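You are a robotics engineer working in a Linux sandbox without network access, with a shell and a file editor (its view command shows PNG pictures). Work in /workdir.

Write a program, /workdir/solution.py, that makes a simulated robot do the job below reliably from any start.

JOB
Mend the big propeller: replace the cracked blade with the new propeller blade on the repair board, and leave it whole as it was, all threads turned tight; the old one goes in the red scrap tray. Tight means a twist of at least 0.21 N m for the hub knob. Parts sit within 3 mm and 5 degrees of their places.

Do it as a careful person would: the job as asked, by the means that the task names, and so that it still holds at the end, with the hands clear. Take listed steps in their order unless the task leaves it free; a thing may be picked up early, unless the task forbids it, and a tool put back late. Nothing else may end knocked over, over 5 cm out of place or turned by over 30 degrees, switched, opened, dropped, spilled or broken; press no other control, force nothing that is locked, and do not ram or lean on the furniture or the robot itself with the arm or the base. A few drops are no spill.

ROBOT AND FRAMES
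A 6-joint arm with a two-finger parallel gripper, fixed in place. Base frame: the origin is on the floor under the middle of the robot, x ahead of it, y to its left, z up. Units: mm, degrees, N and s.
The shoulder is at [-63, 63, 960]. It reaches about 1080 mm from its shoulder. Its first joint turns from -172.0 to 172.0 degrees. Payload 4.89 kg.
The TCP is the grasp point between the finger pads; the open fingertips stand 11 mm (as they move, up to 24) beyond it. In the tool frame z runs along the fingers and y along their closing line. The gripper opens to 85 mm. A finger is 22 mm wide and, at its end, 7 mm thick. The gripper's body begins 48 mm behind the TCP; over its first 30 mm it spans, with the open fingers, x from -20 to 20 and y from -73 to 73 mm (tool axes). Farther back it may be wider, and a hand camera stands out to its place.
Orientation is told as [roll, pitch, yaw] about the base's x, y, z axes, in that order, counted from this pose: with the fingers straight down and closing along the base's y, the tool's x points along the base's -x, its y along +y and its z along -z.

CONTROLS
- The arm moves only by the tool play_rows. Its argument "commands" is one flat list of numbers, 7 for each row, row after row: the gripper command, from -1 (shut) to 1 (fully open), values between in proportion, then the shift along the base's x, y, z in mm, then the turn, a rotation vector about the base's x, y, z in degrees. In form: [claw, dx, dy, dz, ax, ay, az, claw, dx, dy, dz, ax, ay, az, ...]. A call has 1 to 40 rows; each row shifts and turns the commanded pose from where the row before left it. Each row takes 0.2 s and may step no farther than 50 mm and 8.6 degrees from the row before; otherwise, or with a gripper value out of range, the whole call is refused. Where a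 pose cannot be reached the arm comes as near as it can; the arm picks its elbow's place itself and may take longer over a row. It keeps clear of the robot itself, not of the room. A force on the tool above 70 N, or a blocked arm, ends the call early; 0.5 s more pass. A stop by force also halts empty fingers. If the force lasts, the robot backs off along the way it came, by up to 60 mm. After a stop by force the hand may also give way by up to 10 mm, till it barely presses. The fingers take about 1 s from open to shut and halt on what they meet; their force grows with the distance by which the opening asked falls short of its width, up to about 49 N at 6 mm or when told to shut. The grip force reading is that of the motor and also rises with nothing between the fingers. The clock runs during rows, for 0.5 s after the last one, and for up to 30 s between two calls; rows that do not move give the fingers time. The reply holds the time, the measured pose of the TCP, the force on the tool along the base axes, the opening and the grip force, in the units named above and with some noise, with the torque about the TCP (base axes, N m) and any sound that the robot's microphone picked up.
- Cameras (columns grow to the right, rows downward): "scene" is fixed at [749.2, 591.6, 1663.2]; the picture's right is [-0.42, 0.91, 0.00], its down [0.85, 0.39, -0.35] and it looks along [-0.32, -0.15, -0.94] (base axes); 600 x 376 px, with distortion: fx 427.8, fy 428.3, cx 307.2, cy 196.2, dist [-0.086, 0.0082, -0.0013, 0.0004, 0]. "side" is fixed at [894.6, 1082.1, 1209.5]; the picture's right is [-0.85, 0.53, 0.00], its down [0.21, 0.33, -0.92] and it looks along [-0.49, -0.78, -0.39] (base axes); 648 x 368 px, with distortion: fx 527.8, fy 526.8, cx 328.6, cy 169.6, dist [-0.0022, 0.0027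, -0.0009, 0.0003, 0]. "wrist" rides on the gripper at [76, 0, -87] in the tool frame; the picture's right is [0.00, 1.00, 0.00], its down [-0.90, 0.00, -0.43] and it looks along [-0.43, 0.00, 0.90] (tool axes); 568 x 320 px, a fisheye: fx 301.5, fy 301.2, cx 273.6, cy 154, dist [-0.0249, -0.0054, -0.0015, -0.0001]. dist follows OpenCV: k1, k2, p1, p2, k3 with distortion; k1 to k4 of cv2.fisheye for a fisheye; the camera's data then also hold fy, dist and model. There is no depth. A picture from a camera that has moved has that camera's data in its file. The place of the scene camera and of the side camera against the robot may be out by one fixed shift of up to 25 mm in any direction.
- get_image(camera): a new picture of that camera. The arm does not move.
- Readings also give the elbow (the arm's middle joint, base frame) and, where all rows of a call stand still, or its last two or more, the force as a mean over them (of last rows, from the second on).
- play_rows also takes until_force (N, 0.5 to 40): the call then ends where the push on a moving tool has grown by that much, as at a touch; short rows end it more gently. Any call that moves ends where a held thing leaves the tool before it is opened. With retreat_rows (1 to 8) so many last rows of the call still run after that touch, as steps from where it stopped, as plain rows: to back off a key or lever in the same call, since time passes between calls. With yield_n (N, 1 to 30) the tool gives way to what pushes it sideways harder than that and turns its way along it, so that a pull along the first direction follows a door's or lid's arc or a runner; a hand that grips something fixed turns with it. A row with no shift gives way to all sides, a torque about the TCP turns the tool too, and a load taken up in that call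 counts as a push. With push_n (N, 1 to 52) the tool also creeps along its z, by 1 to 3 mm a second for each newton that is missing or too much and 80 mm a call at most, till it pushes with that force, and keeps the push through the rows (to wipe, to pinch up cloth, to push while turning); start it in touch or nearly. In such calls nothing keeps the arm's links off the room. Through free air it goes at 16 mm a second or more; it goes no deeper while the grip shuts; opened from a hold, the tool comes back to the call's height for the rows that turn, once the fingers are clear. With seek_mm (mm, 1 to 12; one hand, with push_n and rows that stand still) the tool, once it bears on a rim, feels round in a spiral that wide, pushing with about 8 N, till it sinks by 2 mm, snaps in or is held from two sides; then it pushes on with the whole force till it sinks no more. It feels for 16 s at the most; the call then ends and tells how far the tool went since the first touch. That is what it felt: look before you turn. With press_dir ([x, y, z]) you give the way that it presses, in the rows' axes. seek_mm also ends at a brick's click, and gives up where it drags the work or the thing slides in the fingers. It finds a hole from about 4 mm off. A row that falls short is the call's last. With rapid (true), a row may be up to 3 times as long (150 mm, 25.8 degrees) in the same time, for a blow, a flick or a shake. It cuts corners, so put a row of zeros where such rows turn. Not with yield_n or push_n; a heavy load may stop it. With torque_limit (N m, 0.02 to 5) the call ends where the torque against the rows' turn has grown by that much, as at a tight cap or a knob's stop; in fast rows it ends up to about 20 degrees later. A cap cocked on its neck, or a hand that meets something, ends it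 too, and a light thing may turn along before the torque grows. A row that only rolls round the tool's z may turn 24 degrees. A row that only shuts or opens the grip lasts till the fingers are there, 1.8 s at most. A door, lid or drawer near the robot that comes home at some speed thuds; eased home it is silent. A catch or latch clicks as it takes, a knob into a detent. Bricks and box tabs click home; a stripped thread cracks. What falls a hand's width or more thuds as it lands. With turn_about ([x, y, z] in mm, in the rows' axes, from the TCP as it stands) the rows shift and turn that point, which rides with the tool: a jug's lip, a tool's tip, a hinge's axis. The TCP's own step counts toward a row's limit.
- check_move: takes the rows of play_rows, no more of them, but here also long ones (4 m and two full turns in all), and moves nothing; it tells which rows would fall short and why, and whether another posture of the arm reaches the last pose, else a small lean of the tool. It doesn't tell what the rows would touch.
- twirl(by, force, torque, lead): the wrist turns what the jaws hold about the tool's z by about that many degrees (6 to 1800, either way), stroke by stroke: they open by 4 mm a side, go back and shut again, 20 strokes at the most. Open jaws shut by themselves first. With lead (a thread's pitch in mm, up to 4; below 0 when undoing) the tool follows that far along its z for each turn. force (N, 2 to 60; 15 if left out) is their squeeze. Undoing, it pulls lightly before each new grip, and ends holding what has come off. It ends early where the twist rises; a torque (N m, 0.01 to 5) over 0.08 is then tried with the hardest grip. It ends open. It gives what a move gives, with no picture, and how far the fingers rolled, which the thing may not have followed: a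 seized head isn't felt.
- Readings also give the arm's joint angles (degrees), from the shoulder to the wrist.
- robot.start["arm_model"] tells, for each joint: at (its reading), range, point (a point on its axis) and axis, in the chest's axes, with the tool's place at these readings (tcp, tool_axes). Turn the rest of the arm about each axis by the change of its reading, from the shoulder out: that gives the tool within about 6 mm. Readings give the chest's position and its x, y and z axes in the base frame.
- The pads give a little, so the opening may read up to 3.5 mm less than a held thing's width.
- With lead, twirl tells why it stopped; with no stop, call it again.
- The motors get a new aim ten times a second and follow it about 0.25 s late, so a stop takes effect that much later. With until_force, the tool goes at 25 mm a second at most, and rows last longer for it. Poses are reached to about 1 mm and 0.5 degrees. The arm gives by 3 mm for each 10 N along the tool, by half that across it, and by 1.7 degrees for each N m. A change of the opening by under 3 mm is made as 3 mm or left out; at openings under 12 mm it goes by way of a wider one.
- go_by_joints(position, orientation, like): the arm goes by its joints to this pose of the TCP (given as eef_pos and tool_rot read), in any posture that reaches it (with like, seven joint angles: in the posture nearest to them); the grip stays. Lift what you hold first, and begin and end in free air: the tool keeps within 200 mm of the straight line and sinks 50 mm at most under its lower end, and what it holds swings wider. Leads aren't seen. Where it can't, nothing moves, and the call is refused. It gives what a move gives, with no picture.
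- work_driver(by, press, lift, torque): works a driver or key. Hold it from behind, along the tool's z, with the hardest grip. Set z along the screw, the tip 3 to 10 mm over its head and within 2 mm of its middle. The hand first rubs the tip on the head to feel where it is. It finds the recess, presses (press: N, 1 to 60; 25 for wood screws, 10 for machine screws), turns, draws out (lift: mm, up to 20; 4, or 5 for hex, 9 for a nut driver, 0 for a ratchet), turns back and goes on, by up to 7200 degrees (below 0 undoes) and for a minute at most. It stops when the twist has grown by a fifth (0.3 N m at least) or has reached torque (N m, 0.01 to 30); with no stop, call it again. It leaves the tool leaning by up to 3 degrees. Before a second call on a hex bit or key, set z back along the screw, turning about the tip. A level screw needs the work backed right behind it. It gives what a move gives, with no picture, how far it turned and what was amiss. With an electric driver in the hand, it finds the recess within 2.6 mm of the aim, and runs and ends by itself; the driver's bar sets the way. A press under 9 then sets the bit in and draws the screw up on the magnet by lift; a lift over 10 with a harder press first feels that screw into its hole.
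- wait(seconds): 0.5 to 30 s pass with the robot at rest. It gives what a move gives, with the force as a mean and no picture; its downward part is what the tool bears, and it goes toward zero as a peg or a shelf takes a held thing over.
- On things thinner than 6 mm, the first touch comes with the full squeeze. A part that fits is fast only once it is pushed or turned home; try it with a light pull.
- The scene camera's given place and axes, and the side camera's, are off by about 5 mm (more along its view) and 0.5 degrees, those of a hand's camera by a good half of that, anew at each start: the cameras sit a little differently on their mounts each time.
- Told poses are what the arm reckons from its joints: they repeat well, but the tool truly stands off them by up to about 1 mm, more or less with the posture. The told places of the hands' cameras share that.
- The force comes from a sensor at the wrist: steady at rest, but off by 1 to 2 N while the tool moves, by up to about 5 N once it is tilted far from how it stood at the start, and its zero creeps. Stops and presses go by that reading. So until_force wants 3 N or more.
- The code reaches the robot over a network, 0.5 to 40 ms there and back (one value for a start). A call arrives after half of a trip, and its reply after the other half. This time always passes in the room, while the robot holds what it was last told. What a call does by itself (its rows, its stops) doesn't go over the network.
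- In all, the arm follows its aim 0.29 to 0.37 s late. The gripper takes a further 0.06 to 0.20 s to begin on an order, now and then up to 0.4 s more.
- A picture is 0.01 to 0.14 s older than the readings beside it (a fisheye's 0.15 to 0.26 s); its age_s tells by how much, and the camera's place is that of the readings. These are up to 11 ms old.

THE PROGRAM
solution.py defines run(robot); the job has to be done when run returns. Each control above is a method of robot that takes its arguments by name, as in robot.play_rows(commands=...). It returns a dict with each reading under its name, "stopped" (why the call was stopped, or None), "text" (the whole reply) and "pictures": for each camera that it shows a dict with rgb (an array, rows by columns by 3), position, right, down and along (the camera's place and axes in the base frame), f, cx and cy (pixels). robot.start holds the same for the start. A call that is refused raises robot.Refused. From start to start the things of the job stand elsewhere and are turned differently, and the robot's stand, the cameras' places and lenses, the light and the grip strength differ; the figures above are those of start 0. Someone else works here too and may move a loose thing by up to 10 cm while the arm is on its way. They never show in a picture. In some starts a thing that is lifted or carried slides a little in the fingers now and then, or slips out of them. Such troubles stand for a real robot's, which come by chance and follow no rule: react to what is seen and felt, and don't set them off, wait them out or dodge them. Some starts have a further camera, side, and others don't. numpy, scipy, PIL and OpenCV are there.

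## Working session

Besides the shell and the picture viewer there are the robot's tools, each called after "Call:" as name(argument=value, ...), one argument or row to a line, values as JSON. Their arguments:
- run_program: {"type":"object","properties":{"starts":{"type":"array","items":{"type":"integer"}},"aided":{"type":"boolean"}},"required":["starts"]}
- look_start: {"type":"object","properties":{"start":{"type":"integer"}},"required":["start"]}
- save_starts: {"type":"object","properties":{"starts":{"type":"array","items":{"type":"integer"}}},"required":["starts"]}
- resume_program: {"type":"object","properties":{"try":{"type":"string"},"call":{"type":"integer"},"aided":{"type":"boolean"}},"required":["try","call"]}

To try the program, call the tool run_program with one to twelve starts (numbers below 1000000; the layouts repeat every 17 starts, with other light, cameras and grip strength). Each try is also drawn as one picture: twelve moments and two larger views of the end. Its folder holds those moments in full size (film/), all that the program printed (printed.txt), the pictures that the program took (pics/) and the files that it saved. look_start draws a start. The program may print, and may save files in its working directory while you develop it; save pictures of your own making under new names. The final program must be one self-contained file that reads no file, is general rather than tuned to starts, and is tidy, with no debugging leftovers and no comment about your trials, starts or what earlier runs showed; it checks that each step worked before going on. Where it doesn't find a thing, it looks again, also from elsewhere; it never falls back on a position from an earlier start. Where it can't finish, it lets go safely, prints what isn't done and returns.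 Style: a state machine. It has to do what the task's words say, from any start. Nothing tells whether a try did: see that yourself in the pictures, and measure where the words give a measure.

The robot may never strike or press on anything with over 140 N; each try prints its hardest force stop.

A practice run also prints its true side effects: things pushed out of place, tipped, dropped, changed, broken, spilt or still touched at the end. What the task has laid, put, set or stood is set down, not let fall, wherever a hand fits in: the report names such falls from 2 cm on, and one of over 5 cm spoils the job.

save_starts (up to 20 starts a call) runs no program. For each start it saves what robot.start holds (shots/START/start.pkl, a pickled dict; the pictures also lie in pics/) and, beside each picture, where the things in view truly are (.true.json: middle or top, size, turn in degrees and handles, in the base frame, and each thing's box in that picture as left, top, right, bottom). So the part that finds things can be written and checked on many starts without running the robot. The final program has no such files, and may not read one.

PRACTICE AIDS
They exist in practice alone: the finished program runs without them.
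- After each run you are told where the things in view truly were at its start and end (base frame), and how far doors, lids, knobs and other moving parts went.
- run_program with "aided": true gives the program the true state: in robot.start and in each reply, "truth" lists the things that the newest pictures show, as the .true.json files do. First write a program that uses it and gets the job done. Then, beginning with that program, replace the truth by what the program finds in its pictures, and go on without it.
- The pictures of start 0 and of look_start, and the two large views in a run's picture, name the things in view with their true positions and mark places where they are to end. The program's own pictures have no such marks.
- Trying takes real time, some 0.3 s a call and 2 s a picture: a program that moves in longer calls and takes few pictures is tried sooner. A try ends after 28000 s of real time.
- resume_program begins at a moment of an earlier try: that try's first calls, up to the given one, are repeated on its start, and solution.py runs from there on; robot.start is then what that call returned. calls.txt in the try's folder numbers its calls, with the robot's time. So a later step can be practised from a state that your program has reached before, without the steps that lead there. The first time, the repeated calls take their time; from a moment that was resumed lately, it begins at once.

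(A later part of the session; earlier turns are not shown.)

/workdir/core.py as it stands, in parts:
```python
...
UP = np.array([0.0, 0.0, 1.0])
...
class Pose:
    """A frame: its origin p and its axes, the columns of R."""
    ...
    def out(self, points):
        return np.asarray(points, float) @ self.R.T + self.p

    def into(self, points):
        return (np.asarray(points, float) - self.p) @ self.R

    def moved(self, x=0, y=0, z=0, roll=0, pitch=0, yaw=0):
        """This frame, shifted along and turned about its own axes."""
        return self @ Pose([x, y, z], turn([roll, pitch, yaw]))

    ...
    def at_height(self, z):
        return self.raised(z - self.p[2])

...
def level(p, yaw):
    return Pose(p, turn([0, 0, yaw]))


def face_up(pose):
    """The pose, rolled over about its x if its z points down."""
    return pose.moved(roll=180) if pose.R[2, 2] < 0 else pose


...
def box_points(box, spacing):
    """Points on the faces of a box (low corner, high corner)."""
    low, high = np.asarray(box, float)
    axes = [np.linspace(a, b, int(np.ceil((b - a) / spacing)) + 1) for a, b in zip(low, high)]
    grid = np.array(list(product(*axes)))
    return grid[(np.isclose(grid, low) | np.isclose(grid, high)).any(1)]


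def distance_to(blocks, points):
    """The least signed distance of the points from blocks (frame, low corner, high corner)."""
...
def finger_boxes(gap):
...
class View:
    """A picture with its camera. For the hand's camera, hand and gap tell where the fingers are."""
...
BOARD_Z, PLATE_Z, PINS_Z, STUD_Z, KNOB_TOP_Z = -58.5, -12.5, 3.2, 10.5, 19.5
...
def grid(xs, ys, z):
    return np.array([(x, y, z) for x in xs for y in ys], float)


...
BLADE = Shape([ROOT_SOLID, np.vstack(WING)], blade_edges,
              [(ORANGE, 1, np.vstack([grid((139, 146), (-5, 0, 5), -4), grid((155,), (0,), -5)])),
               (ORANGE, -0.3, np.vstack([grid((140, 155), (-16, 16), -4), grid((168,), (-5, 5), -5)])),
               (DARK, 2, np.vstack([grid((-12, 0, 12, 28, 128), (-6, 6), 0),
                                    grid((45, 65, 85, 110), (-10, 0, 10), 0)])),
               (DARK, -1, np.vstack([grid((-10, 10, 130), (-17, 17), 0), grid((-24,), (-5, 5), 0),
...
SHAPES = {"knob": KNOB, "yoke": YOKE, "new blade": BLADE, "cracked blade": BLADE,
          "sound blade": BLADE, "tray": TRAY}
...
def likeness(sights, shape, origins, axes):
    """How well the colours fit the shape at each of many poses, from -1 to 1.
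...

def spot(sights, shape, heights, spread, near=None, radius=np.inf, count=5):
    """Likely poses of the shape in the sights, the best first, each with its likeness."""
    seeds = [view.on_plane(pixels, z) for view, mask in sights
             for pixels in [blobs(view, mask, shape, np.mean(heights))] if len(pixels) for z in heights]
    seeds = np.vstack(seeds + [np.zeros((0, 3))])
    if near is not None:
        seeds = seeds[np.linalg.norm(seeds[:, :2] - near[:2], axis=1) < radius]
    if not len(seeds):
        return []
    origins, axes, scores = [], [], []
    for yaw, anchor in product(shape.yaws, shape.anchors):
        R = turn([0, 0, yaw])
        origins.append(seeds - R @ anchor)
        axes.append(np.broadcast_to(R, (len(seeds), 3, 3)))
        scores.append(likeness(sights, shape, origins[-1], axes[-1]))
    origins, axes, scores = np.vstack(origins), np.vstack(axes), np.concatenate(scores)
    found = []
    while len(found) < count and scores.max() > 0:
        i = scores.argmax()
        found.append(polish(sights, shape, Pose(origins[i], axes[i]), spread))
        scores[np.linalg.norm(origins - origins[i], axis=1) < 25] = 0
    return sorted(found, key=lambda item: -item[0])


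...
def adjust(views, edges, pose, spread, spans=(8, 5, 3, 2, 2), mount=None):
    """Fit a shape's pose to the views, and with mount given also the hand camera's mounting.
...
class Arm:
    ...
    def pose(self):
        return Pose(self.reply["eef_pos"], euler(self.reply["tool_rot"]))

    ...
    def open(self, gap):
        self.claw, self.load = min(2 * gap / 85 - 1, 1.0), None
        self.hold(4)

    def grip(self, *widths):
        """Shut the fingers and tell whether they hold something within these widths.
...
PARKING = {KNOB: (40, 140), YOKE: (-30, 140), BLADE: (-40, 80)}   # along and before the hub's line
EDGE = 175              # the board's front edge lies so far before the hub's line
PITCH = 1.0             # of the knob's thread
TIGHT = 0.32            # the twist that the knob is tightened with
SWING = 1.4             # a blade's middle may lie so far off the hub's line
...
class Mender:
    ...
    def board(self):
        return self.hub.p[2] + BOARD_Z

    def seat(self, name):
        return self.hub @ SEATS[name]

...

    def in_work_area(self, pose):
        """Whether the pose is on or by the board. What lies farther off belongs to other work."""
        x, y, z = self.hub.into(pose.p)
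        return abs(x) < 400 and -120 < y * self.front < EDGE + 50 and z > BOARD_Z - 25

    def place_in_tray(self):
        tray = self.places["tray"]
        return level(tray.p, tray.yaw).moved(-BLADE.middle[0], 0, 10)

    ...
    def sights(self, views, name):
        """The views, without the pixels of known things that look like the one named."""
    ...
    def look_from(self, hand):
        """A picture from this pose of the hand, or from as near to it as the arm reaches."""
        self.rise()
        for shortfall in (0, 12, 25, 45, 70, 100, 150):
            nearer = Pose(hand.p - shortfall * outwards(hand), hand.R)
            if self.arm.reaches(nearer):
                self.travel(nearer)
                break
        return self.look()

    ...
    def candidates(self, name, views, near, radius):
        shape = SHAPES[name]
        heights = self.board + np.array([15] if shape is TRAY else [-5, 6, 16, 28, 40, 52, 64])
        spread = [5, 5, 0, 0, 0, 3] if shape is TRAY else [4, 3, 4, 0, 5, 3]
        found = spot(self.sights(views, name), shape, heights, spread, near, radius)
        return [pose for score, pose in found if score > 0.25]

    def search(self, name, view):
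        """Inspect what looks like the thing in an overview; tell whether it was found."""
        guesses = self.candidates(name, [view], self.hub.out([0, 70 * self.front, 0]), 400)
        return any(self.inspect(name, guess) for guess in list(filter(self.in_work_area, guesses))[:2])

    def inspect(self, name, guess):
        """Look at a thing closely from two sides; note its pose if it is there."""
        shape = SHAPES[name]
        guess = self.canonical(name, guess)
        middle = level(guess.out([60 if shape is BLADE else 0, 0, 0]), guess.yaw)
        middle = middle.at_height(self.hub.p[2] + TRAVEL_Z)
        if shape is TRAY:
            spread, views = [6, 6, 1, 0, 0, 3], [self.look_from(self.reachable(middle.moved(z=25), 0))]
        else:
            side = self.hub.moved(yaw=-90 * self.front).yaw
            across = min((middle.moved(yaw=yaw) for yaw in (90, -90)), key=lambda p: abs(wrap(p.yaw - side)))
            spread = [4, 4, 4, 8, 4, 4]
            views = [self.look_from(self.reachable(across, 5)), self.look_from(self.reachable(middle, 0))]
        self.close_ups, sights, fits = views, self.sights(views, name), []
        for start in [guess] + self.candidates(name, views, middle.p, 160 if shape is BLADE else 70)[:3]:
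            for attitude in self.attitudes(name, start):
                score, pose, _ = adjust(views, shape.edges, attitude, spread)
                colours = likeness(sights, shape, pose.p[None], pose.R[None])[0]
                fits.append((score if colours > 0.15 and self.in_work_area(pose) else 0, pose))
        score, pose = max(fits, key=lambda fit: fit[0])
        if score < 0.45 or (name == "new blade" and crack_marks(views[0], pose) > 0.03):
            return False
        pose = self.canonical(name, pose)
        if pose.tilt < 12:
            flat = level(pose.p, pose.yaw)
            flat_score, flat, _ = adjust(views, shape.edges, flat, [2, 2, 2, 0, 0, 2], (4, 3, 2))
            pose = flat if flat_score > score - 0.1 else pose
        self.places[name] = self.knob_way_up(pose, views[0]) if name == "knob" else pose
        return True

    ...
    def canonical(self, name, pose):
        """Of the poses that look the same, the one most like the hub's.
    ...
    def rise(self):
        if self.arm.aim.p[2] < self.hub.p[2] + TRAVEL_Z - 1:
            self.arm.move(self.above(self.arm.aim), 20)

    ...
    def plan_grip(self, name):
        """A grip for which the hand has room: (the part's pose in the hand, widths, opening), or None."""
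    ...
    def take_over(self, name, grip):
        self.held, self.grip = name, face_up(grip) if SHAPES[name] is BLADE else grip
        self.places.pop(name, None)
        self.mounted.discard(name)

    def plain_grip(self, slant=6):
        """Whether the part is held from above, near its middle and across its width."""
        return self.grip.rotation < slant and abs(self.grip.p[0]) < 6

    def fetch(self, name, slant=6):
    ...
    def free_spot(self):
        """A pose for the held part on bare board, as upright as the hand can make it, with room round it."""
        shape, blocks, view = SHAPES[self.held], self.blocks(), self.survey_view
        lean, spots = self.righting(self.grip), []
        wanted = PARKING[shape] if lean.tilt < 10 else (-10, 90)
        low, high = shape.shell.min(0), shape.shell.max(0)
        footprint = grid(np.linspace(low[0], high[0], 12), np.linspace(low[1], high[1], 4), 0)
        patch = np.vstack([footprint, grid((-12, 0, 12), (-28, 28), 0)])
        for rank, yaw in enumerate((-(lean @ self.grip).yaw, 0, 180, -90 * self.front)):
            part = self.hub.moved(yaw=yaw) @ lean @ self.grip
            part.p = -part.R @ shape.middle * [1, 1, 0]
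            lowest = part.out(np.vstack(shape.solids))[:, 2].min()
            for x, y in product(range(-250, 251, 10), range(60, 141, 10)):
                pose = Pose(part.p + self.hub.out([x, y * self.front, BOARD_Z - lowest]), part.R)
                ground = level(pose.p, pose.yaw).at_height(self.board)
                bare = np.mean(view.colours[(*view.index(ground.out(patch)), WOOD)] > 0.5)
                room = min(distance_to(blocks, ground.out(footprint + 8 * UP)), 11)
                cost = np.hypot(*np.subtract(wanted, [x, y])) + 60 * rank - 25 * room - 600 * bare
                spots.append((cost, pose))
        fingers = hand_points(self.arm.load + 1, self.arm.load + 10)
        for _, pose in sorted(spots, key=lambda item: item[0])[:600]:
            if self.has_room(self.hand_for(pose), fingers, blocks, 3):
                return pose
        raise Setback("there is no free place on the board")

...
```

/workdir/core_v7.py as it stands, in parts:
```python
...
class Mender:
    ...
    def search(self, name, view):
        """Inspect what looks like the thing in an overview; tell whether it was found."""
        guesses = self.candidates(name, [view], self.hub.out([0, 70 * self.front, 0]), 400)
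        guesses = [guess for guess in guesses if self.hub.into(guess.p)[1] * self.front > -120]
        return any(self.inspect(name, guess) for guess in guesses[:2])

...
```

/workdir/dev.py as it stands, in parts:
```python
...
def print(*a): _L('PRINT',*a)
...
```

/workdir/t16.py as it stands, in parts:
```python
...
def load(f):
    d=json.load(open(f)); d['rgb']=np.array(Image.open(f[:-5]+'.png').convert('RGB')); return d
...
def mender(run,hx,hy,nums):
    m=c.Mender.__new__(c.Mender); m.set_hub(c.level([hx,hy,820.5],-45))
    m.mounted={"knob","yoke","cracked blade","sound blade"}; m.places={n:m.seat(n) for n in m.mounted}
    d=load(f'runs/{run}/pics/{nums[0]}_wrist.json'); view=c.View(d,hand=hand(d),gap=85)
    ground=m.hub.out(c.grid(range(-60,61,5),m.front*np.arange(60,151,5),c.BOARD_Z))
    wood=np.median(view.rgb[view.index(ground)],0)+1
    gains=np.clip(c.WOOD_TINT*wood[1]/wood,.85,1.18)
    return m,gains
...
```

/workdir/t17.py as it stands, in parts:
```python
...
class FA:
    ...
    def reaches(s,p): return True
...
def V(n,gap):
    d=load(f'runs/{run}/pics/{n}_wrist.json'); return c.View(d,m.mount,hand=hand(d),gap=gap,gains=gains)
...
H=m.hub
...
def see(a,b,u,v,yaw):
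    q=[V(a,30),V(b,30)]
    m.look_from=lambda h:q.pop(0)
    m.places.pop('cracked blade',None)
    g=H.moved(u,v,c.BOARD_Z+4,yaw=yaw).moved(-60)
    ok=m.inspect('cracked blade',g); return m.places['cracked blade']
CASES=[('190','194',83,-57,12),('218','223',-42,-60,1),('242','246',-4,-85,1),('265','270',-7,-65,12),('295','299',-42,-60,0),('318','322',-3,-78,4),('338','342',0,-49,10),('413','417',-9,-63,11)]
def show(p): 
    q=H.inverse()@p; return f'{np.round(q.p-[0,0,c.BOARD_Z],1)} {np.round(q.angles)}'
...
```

```bash
cd /workdir && python3 - <<'E'
s=open('core.py').read()
def rep(a,b):
    global s
    assert s.count(a)==1,(s.count(a),a)
    s=s.replace(a,b)

rep('''def spot(sights, shape, heights, spread, near=None, radius=np.inf, count=5):
    """Likely poses of the shape in the sights, the best first, each with its likeness."""
''','''def spot(sights, shape, heights, spread, near=None, radius=np.inf, count=5, allowed=None):
    """Likely poses of the shape in the sights, the best first, each with its likeness.

    allowed: a function that tells for many points whether the shape may lie there.
    """
''')
rep('''    origins, axes, scores = np.vstack(origins), np.vstack(axes), np.concatenate(scores)
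    found = []
''','''    origins, axes, scores = np.vstack(origins), np.vstack(axes), np.concatenate(scores)
    if allowed:
        scores[~allowed(origins)] = 0
    found = []
''')
rep('''    def in_work_area(self, pose):
        """Whether the pose is on or by the board. What lies farther off belongs to other work."""
        x, y, z = self.hub.into(pose.p)
        return abs(x) < 400 and -120 < y * self.front < EDGE + 50 and z > BOARD_Z - 25
''','''    def in_work_area(self, points):
        """Whether the points are on or by the board. What lies farther off belongs to other work."""
        x, y, z = self.hub.into(points).T
        return (abs(x) < 400) & (y * self.front > -BACK - 30) & (y * self.front < EDGE + 50) & (z > BOARD_Z - 25)
''')
rep('''        found = spot(self.sights(views, name), shape, heights, spread, near, radius)
        return [pose for score, pose in found if score > 0.25]
''','''        found = spot(self.sights(views, name), shape, heights, spread, near, radius, 5, self.in_work_area)
        return [pose for score, pose in found if score > 0.25 and self.in_work_area(pose.p)]
''')
rep('''for guess in list(filter(self.in_work_area, guesses))[:2])''','''for guess in guesses[:2])''')
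rep('''self.in_work_area(pose) else 0''','''self.in_work_area(pose.p) else 0''')
rep('''        """A picture from this pose of the hand, or from as near to it as the arm reaches."""
        self.rise()
''','''        """A picture from this pose of the hand, or from as near to it as the arm reaches and may go."""
        self.rise()
        forwards = self.front * self.hub.R[:, 1]
        hand = Pose(hand.p + max((self.hub.p - hand.p) @ forwards - BACK, 0) * forwards, hand.R)
''')
rep('''EDGE = 175              # the board's front edge lies so far before the hub's line
''','''EDGE = 175              # the board's front edge lies so far before the hub's line
BACK = 35               # to look, the hand goes no farther behind that line: other work stands there
''')
rep('''        return self.grip.rotation < slant and abs(self.grip.p[0]) < 6
''','''        return self.grip.rotation < slant and abs(self.grip.p[0]) < max(6, slant / 2)
''')
rep('''        """A pose for the held part on bare board, as upright as the hand can make it, with room round it."""
''','''        """A pose for the held part on bare board, as upright as can be, with room to take it up again."""
''')
rep('''        patch = np.vstack([footprint, grid((-12, 0, 12), (-28, 28), 0)])
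''','''        patch = np.vstack([footprint, grid((-12, 0, 12), (-28, 28), 0)])
        jaws = np.vstack([box_points(box, 14) for box in finger_boxes(shape.width + 16)]) + 26 * UP
''')
rep('''                cost = np.hypot(*np.subtract(wanted, [x, y])) + 60 * rank - 25 * room - 600 * bare
''','''                handy = np.clip(distance_to(blocks, ground.out(jaws)), -2, 3)
                cost = np.hypot(*np.subtract(wanted, [x, y])) + 60 * rank - 25 * room - 40 * handy - 600 * bare
''')
open('core.py','w').write(s)
E
awk 'length>110{print FILENAME": "FNR": "length}' core.py
cat > t18.py <<'E'
from t17 import *
import time, importlib, core_v8
def spots(label):
    for cls,tag in ((core_v8.Mender,'old'),(c.Mender,'new')):
        if tag=='old': core_v8.SHAPES=c.SHAPES; core_v8.PARKING=c.PARKING
        t=time.time(); g=cls.free_spot(m); print(label,tag,show(g),'%.1fs'%(time.time()-t))
    return g
for case in (CASES[0],CASES[3],CASES[6]):
    p=see(*case); plan=m.plan_grip('cracked blade')
    m.take_over('cracked blade',plan[0]); m.arm.load=18
    print('plain',m.plain_grip(20))
    g=spots(case[0]); m.held=None
    m.places['cracked blade']=c.level(g.p,g.yaw).at_height(m.board+7.5).moved(pitch=4).moved(roll=166)
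    plan=m.plan_grip('cracked blade'); print('   regrip',plan and (np.round(c.face_up(plan[0]).p,1),np.round(c.face_up(plan[0]).angles)))
m.places.pop('cracked blade')
m.places['cracked blade']=m.seat('cracked blade')
k,y=m.places.pop('knob'),m.places.pop('yoke'); m.places['yoke']=m.seat('yoke')
m.held,m.grip,m.arm.load='knob',c.Pose([0,0,-18]),27; spots('knob'); m.places['knob']=k; m.places.pop('yoke')
m.held,m.grip,m.arm.load='yoke',c.Pose([0,0,-21]),18; spots('yoke')
for r in (90,-90):
    m.held,m.grip,m.arm.load='yoke',c.Pose([0,0,-21]).moved(roll=r),9; spots('yoke side')
m.places['yoke']=y; m.places.pop('knob')
for r in (90,-90):
    m.held,m.grip,m.arm.load='knob',c.Pose([0,0,-21]).moved(pitch=r),27; spots('knob side')
m.places['knob']=k; m.places.pop('new blade'); m.places['cracked blade']=m.place_in_tray()
for r in (0,12,-12):
    m.held,m.grip,m.arm.load='new blade',c.Pose([8,0,-21]).moved(roll=r),18; spots('new blade')
E
python3 t18.py; python3 - <<'E'
from t16 import *
m,gains=mender('046_start1734',633,605,['015'])
for n in ('055','074'):
    d=load(f'runs/046_start1734/pics/{n}_wrist.json'); view=c.View(d,hand=hand(d),gap=85,gains=gains)
    print(n,[(np.round(m.hub.into(p.p)).tolist(),round(p.yaw+45)) for p in m.candidates('new blade',[view],m.hub.out([0,70*m.front,0]),400)])
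E
```

```text
core.py: 956: 113
core.py: 1508: 111
plain True
190 old [-102.1  -61.4    7. ] [-0.  0.  1.] 1.0s
190 new [-202.2  -60.     7. ] [-0.  0.  0.] 2.4s
   regrip (array([  0. ,   0. , -24.2]), array([-0., 14.,  0.]))
plain True
265 old [-102.1  -60.     7. ] [-0.  0.  0.] 0.9s
265 new [-202.1  -60.     7. ] [-0.  0.  0.] 2.3s
   regrip (array([  0. ,   0. , -24.2]), array([-0., 14., -0.]))
plain True
338 old [-102.2  -60.     7. ] [-0.  0. -0.] 0.9s
338 new [-202.2  -60.     7. ] [-0.  0. -0.] 2.4s
   regrip (array([  0. ,   0. , -24.2]), array([-0., 14.,  0.]))
knob old [  40.  -140.     7.5] [0. 0. 0.] 0.9s
knob new [  40.  -140.     7.5] [0. 0. 0.] 2.4s
yoke old [ -30.  -140.     4.5] [0. 0. 0.] 0.8s
yoke new [ -30.  -140.     4.5] [0. 0. 0.] 2.4s
yoke side old [-10.  -90.    9.7] [ 48.   0. 180.] 1.7s
yoke side new [-10.  -90.    9.7] [ 48.   0. 180.] 2.9s
yoke side old [-10.  -90.    9.7] [-48.   0.   0.] 0.9s
yoke side new [-10.  -90.    9.7] [-48.   0.   0.] 2.4s
knob side old [-10.  -90.   15.4] [ 0. 62. -0.] 0.9s
knob side new [-10.  -90.   15.4] [ 0. 62. -0.] 2.3s
knob side old [   0.  -100.    14.2] [  0. -38.  -0.] 0.9s
knob side new [   0.  -100.    14.2] [  0. -38.  -0.] 2.6s
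new blade old [-102.2  -80.     7. ] [0. 0. 0.] 0.9s
new blade new [-102.2  -80.     7. ] [0. 0. 0.] 2.3s
new blade old [-202.2  -60.     7. ] [ 0.  0. -0.] 1.1s
new blade new [-202.2  -60.     7. ] [ 0.  0. -0.] 2.3s
new blade old [-102.2  -70.     7. ] [-0.  0. -0.] 0.9s
new blade new [-102.2  -80.     7. ] [-0.  0. -0.] 2.3s
055 [([-102.0, -49.0, -1.0], 38), ([103.0, -49.0, 3.0], 142), ([126.0, -20.0, -54.0], 139), ([-96.0, -25.0, -63.0], 53), ([-77.0, -49.0, -50.0], 62)]
074 [([-250.0, -123.0, -50.0], 2), ([-237.0, -128.0, -30.0], -1), ([-97.0, -26.0, -62.0], 53), ([-23.0, -7.0, -66.0], 41), ([-75.0, -49.0, -51.0], 64)]
```

```bash
cd /workdir && python3 - <<'E'
s=open('core.py').read()
def rep(a,b):
    global s
    assert s.count(a)==1,(s.count(a),a)
    s=s.replace(a,b)
rep('''        x, y, z = self.hub.into(points).T
        return (abs(x) < 400) & (y * self.front > -BACK - 30) & (y * self.front < EDGE + 50) & (z > BOARD_Z - 25)
''','''        x, y, z = (self.hub.into(points) * [1, self.front, 1]).T
        return (abs(x) < 400) & (y > -BACK - 30) & (y < EDGE + 50) & (z > BOARD_Z - 25)
''')
rep('''                cost = np.hypot(*np.subtract(wanted, [x, y])) + 60 * rank - 25 * room - 40 * handy - 600 * bare
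                spots.append((cost, pose))
''','''                detour = np.hypot(*np.subtract(wanted, [x, y])) + 60 * rank
                spots.append((detour - 25 * room - 40 * handy - 600 * bare, pose))
''')
open('core.py','w').write(s)
E
cat > t19.py <<'E'
from t17 import *
m.mounted={"knob","yoke","cracked blade","sound blade"}; m.places={n:m.seat(n) for n in m.mounted}
for pair in (('076','080'),('020','025'),('034','044'),('034','030')):
    vs=[V(n,85) for n in pair]
    for other in ('sound blade','cracked blade'):
        p=m.seat(other); print(pair,other,'likeness',np.round(c.likeness(m.sights(vs,'new blade'),c.BLADE,p.p[None],p.R[None]),2), 'edge',round(c.adjust(vs,c.BLADE.edges,p,[4,4,4,8,4,4])[0],2))
    for g in ([-102,-49,-1,38],[103,-49,3,142],[126,-20,-54,139],[-96,-25,-63,53],[-25,0,-8,180]):
        q=list(vs); m.look_from=lambda h:q.pop(0)
        ok=m.inspect('new blade',H.moved(*g[:3],yaw=g[3])); print('   ',ok, ok and show(m.places.pop('new blade')))
E
python3 t19.py
```

```text
('076', '080') sound blade likeness [0.05] edge 0.49
('076', '080') cracked blade likeness [0.15] edge 0.46
    False False
    False False
    False False
    False False
    False False
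('020', '025') sound blade likeness [0.13] edge 0.58
('020', '025') cracked blade likeness [0.08] edge 0.61
    True [-244.3 -119.9   14.5] [-0. -0. -0.]
    True [-197.  -118.2   46.9] [-163.   -5.    3.]
    False False
    True [-244.3 -119.9   14.5] [-0. -0. -0.]
    True [-244.3 -119.9   14.5] [-0. -0. -0.]
('034', '044') sound blade likeness [0.06] edge 0.46
('034', '044') cracked blade likeness [0.17] edge 0.46
    False False
    False False
    False False
    False False
    False False
('034', '030') sound blade likeness [0.13] edge 0.62
('034', '030') cracked blade likeness [0.07] edge 0.5
    True [-245.3 -119.7   14.9] [-0. -0. -0.]
    True [-222.2 -109.9   29.6] [-168.   -2.    3.]
    False False
    True [-245.3 -119.7   14.9] [-0. -0. -0.]
    True [-245.3 -119.7   14.9] [-0. -0. -0.]
```

```bash
cd /workdir && python3 - <<'E'
s=open('core.py').read()
def rep(a,b):
    global s
    assert s.count(a)==1,(s.count(a),a)
    s=s.replace(a,b)
rep('''    def place_in_tray(self):
''','''    def can_lie_at(self, name, pose):
        """Whether the pose is in the work area, and not that of another thing of the same shape."""
        shape = SHAPES[name]
        return self.in_work_area(pose.p) and all(
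            np.linalg.norm(place.out(shape.middle) - pose.out(shape.middle)) > 4
            for other, place in self.places.items() if other != name and SHAPES[other] is shape)

    def place_in_tray(self):
''')
rep('''if score > 0.25 and self.in_work_area(pose.p)]''','''if score > 0.25 and self.can_lie_at(name, pose)]''')
rep('''colours > 0.15 and self.in_work_area(pose.p) else''','''colours > 0.15 and self.can_lie_at(name, pose) else''')
rep('''    def inspect(self, name, guess):
        """Look at a thing closely from two sides; note its pose if it is there."""
''','''    def inspect(self, name, guess, follow=True):
        """Look at a thing closely from two sides, anew if it lies well off the guess; note its pose."""
''')
rep('''        pose = self.canonical(name, pose)
        if pose.tilt < 12:
''','''        if follow and np.linalg.norm((pose.out(shape.middle) - middle.p)[:2]) > 75:
            return self.inspect(name, pose, False)
        pose = self.canonical(name, pose)
        if pose.tilt < 12:
''')
open('core.py','w').write(s)
E
awk 'length>110{print FILENAME": "FNR": "length}' core.py; python3 t17.py | cut -c1-150; cat mk.sh; cat dev.py; cat drop.py
```

```text
190 [ 14.5 -58.2   6.6] [171.   2.   9.] -> (array([  7.8,   0. , -24.6]), array([-9., 14., -0.]), '[  1.7 -60.1  29. ] [ -0. -12.   9.]', 29)
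218 [-101.3  -61.2    7.8] [166.   4.   1.] -> None
242 [-60.1 -63.4   6.4] [166.   4.  11.] -> None
265 [-59.2 -75.2   7.6] [166.   4.  16.] -> (array([  8. ,   0. , -21.4]), array([-14.,   0.,  -0.]), '[-65.3 -77.   29.6] [-0.  4. 16.]', 35)
295 [-101.1  -58.4    8.1] [166.   5.   4.] -> None
318 [-59.1 -60.1   7.2] [165.   4.  10.] -> None
338 [-57.8 -67.9   6.8] [168.   4.  12.] -> (array([  7.8,  -0. , -26.2]), array([-12.,  14.,  -0.]), '[-69.7 -70.4  31.2] [  0. -10.  12.]', 29)
413 [-61.1 -82.4   7.1] [168.   4.  17.] -> (array([  0. ,   0. , -21.4]), array([-12.,   0.,   0.]), '[-59.6 -81.9  28.4] [-0.  4. 17.]', 35)
#!/bin/bash
cd /workdir; cat core.py dev.py "$@" > solution.py; python3 -m py_compile solution.py


# ================= dev hooks
import builtins as _b, pickle as _pk, time as _tm, traceback as _tb
_LOG=open('log.txt','w'); _M=[None]; _N=[0]
def _L(*a):
    m=_M[0]; _LOG.write('%6.1f #%d '%(m.arm.reply['t'],_N[0])+' '.join(str(x) for x in a)+'\n'); _LOG.flush()
def print(*a): _L('PRINT',*a)
import warnings as _w; _w.simplefilter('ignore')
def _P(p): return '[%.1f %.1f %.1f|%.1f %.1f %.1f]'%(*p.p,*p.angles)
Pose.__repr__=_P
_CAP=900; _T0=_tm.time(); _WALL=1e9
class _Cap(BaseException): pass
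class _Rob:
    def __init__(s,r): s.r=r; s.start=r.start; s.Refused=r.Refused; s.k=0; s.truth={}
    def __getattr__(s,n):
        f=getattr(s.r,n)
        def g(**k):
            if _N[0]>_CAP or _tm.time()-_T0>_WALL: raise _Cap()
            r=f(**k); _N[0]+=1
            if n=='check_move':
                if 'would fall short' in r: _L('    short',r['text'][18:100])
                return r
            if n=='twirl': t=r['text']; _L('twirl',k['by'],t[t.index('fingers rolled'):].replace('\n',' '),r['eef_pos'],r['finger_gap'])
            elif r.get('stopped') and 'as much as' not in r['stopped']: _L('STOP',r['stopped'][:90],r['eef_pos'])
            for key in r:
                if 'sound' in key or 'hear' in key: _L('SOUND',r[key])
            if n=='get_image':
                m=_M[0]; t=r.get('truth'); t=(t['things'] if isinstance(t,dict) else t) or []
                s.truth=[x for x in t if x['name'] in('hub knob','hub yoke','cracked blade','propeller blade','red scrap tray')]
                _pk.dump({'pic':r['pictures'][k['camera']],'eef':m.arm.reply['eef_pos'],'rot':m.arm.reply['tool_rot'],'gap':m.arm.gap,'truth':s.truth,'mount':m.mount,'hub':m.hub and (m.hub.p,m.hub.R),'places':{a:(b.p,b.R) for a,b in m.places.items()},'held':m.held,'grip':m.grip and (m.grip.p,m.grip.R)},open('i%03d.pkl'%_N[0],'wb'))
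            return r
        return g
_TN={'knob':'hub knob','yoke':'hub yoke','cracked blade':'cracked blade','new blade':'propeller blade','tray':'red scrap tray'}
def _err(name,pose):
    c=pose.out([72.5,0,0] if 'blade' in name else [0,0,13] if name=='tray' else [0,0,-.3])
    t=[x for x in _M[0].robot.truth if x['name']==_TN[name]]
    if not t: return ''
    x=min(t,key=lambda x:np.linalg.norm(c-x['centre']))
    return 'err %s yaw %.0f tilt %s'%(np.round(c-x['centre'],1),x['yaw'],x['tilt'])
_S=[]
def _wrapf(name,after):
    f=globals()[name]
    def g(*a,**k): r=f(*a,**k); after(a,r); return r
    globals()[name]=g
_wrapf('adjust',lambda a,r:_S.append(round(r[0],2)))
_wrapf('spot',lambda a,r:len(a[0])==1 and _L('  spot',[(round(s,2),p) for s,p in r[:2]]))
def _wrap(cls,name,after=None,before=None):
    f=getattr(cls,name)
    def g(s,*a,**k):
        if before: before(s,*a)
        _S.clear(); r=f(s,*a,**k)
        if after: after(s,r,*a)
        return r
    setattr(cls,name,g)
for _n in 'survey unscrew_knob park_knob park_yoke scrap_blade fit_blade turn_blade_over fit_yoke fit_knob screw_knob_down tighten_knob check straighten_blades'.split():
    _wrap(Mender,_n,before=lambda s,_n=_n:_L('==',_n))
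_wrap(Mender,'inspect',lambda s,r,n,g,*a:_L('  inspect',n,r,max(_S),_S[-1],s.places.get(n),_err(n,s.places[n]) if r else g))
_wrap(Mender,'still_there',lambda s,r,n:_L('  there',n,r,_S,s.places[n],_err(n,s.places[n])))
_wrapf('crack_marks',lambda a,r:r>0.003 and _L('  marks %.3f'%r))
_wrap(Mender,'blade_swing',lambda s,r,n:_L('  swing',n,_S,round(r,2)))
_wrap(Mender,'fit_mount',lambda s,r,*a:_L('  mount',_S,np.round(s.mount,2),s.hub))
_wrap(Mender,'measure_hub',lambda s,r,*a:_L('  hub',r,_S,s.hub))
_wrap(Mender,'measure_grip',lambda s,r,*a:_L('  grip',s.held,_S,s.grip,_err(s.held,s.arm.pose@s.grip)))
_wrap(Mender,'plan_grip',lambda s,r,*a:_L('  plan',a[0],r))
_wrap(Mender,'pushes',lambda s,r,*a:_L('  ways',[(round(wrap(f.yaw-s.hub.yaw)),np.round(w@s.hub.R)[:2].tolist()) for f,w in r[:3]]))
_wrap(Mender,'push_clear',lambda s,r,*a:_L('  pushed',a[0],s.hub.inverse()@s.arm.pose))
_wrap(Mender,'free_spot',lambda s,r,*a:_L('  free',s.hub.inverse()@r,'hand',s.hub.inverse()@s.hand_for(r)))
_wrap(Mender,'droops',lambda s,r:_L('  droops',r,_S,'%.1f'%s.seat('new blade').into(adjust(s.close_ups,wing_edges,s.seat('new blade'),[1,.5,.3,1,2,2],(12,8,5,3,2))[1].out(WING[-1]))[:,2].mean()))
_wrap(Mender,'knob_top',lambda s,r,*a:_L('  top %.2f'%r))
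_wrap(Mender,'let_go',before=lambda s,p:_L('  let go',s.held,p,'hand',s.arm.pose))
_wrap(Arm,'move',lambda s,r,g,*a:r and _L('    touch at',s.pose,'goal z %.1f'%g.p[2],s.reply['wrist_force']))
def run(robot):
    m=Mender(_Rob(robot)); _M[0]=m; t=_tm.process_time()
    try: m.run()
    except _Cap: _L('PRINT CAP')
    except Exception: _L(_tb.format_exc()); raise
    _L('cpu %.0f'%(_tm.process_time()-t))


# ================= practice: let parts fall at random
TRIES=25
_R=np.random.default_rng(); _DROPS={}; _play=Arm.play
def _dplay(s,rows,**o):
    m=_M[0]
    key=(m.held,'new blade' in m.mounted)
    if s.load and m.held and m.hub is not None and any(abs(x)>1e-9 for x in rows[0][1:]) and _DROPS.get(key,0)<DROP_MAX and m.held in DROP_PARTS:
        p=s.aim.p.copy()
        for k,row in enumerate(rows[:39]):
            p=p+row[1:4]; q=m.hub.into(p); step=np.linalg.norm(row[1:4])
            chance=(0.02+0.012*step if 12<abs(q[1])<70 and q[2]>22 else 0.003+0.002*step)*DROP_RATE
            if _R.random()<chance:
                _DROPS[key]=_DROPS.get(key,0)+1
                claw=min(1,2*(s.gap+9)/85-1)
                rows=rows[:k]+[[claw]+list(r[1:]) for r in rows[k:k+2]]
                s.reply=s.robot.play_rows(commands=[float(x) for r in rows for x in r],**o)
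                s.reply=s.robot.play_rows(commands=[claw,0,0,0,0,0,0]*5)
                s.load=None; s.claw=claw; s.take(s.reply)
                _L('DROP',m.held,'at',np.round(m.hub.into((s.pose@m.grip).p)))
                raise Setback('dropped')
    return _play(s,rows,**o)
Arm.play=_dplay
def _short(s):
    _L('SHORT END'); s.arm.open(42); s.rise(); return 'done'
Mender.screw_knob_down=_short
_tw=Arm.twirl
Arm.twirl=lambda s,**o:_tw(s,**dict(o,by=min(o['by'],180)))
DROP_MAX=2; DROP_RATE=1.3; DROP_PARTS=('knob','yoke','cracked blade','new blade')
```

```bash
cd /workdir && cp core.py core_v9.py && printf '\nDROP_MAX=1; DROP_RATE=1.6; TRIES=14; _CAP=850; _WALL=2400\n' > d2.py && ./mk.sh drop.py d2.py
```

```text
(no output)
```

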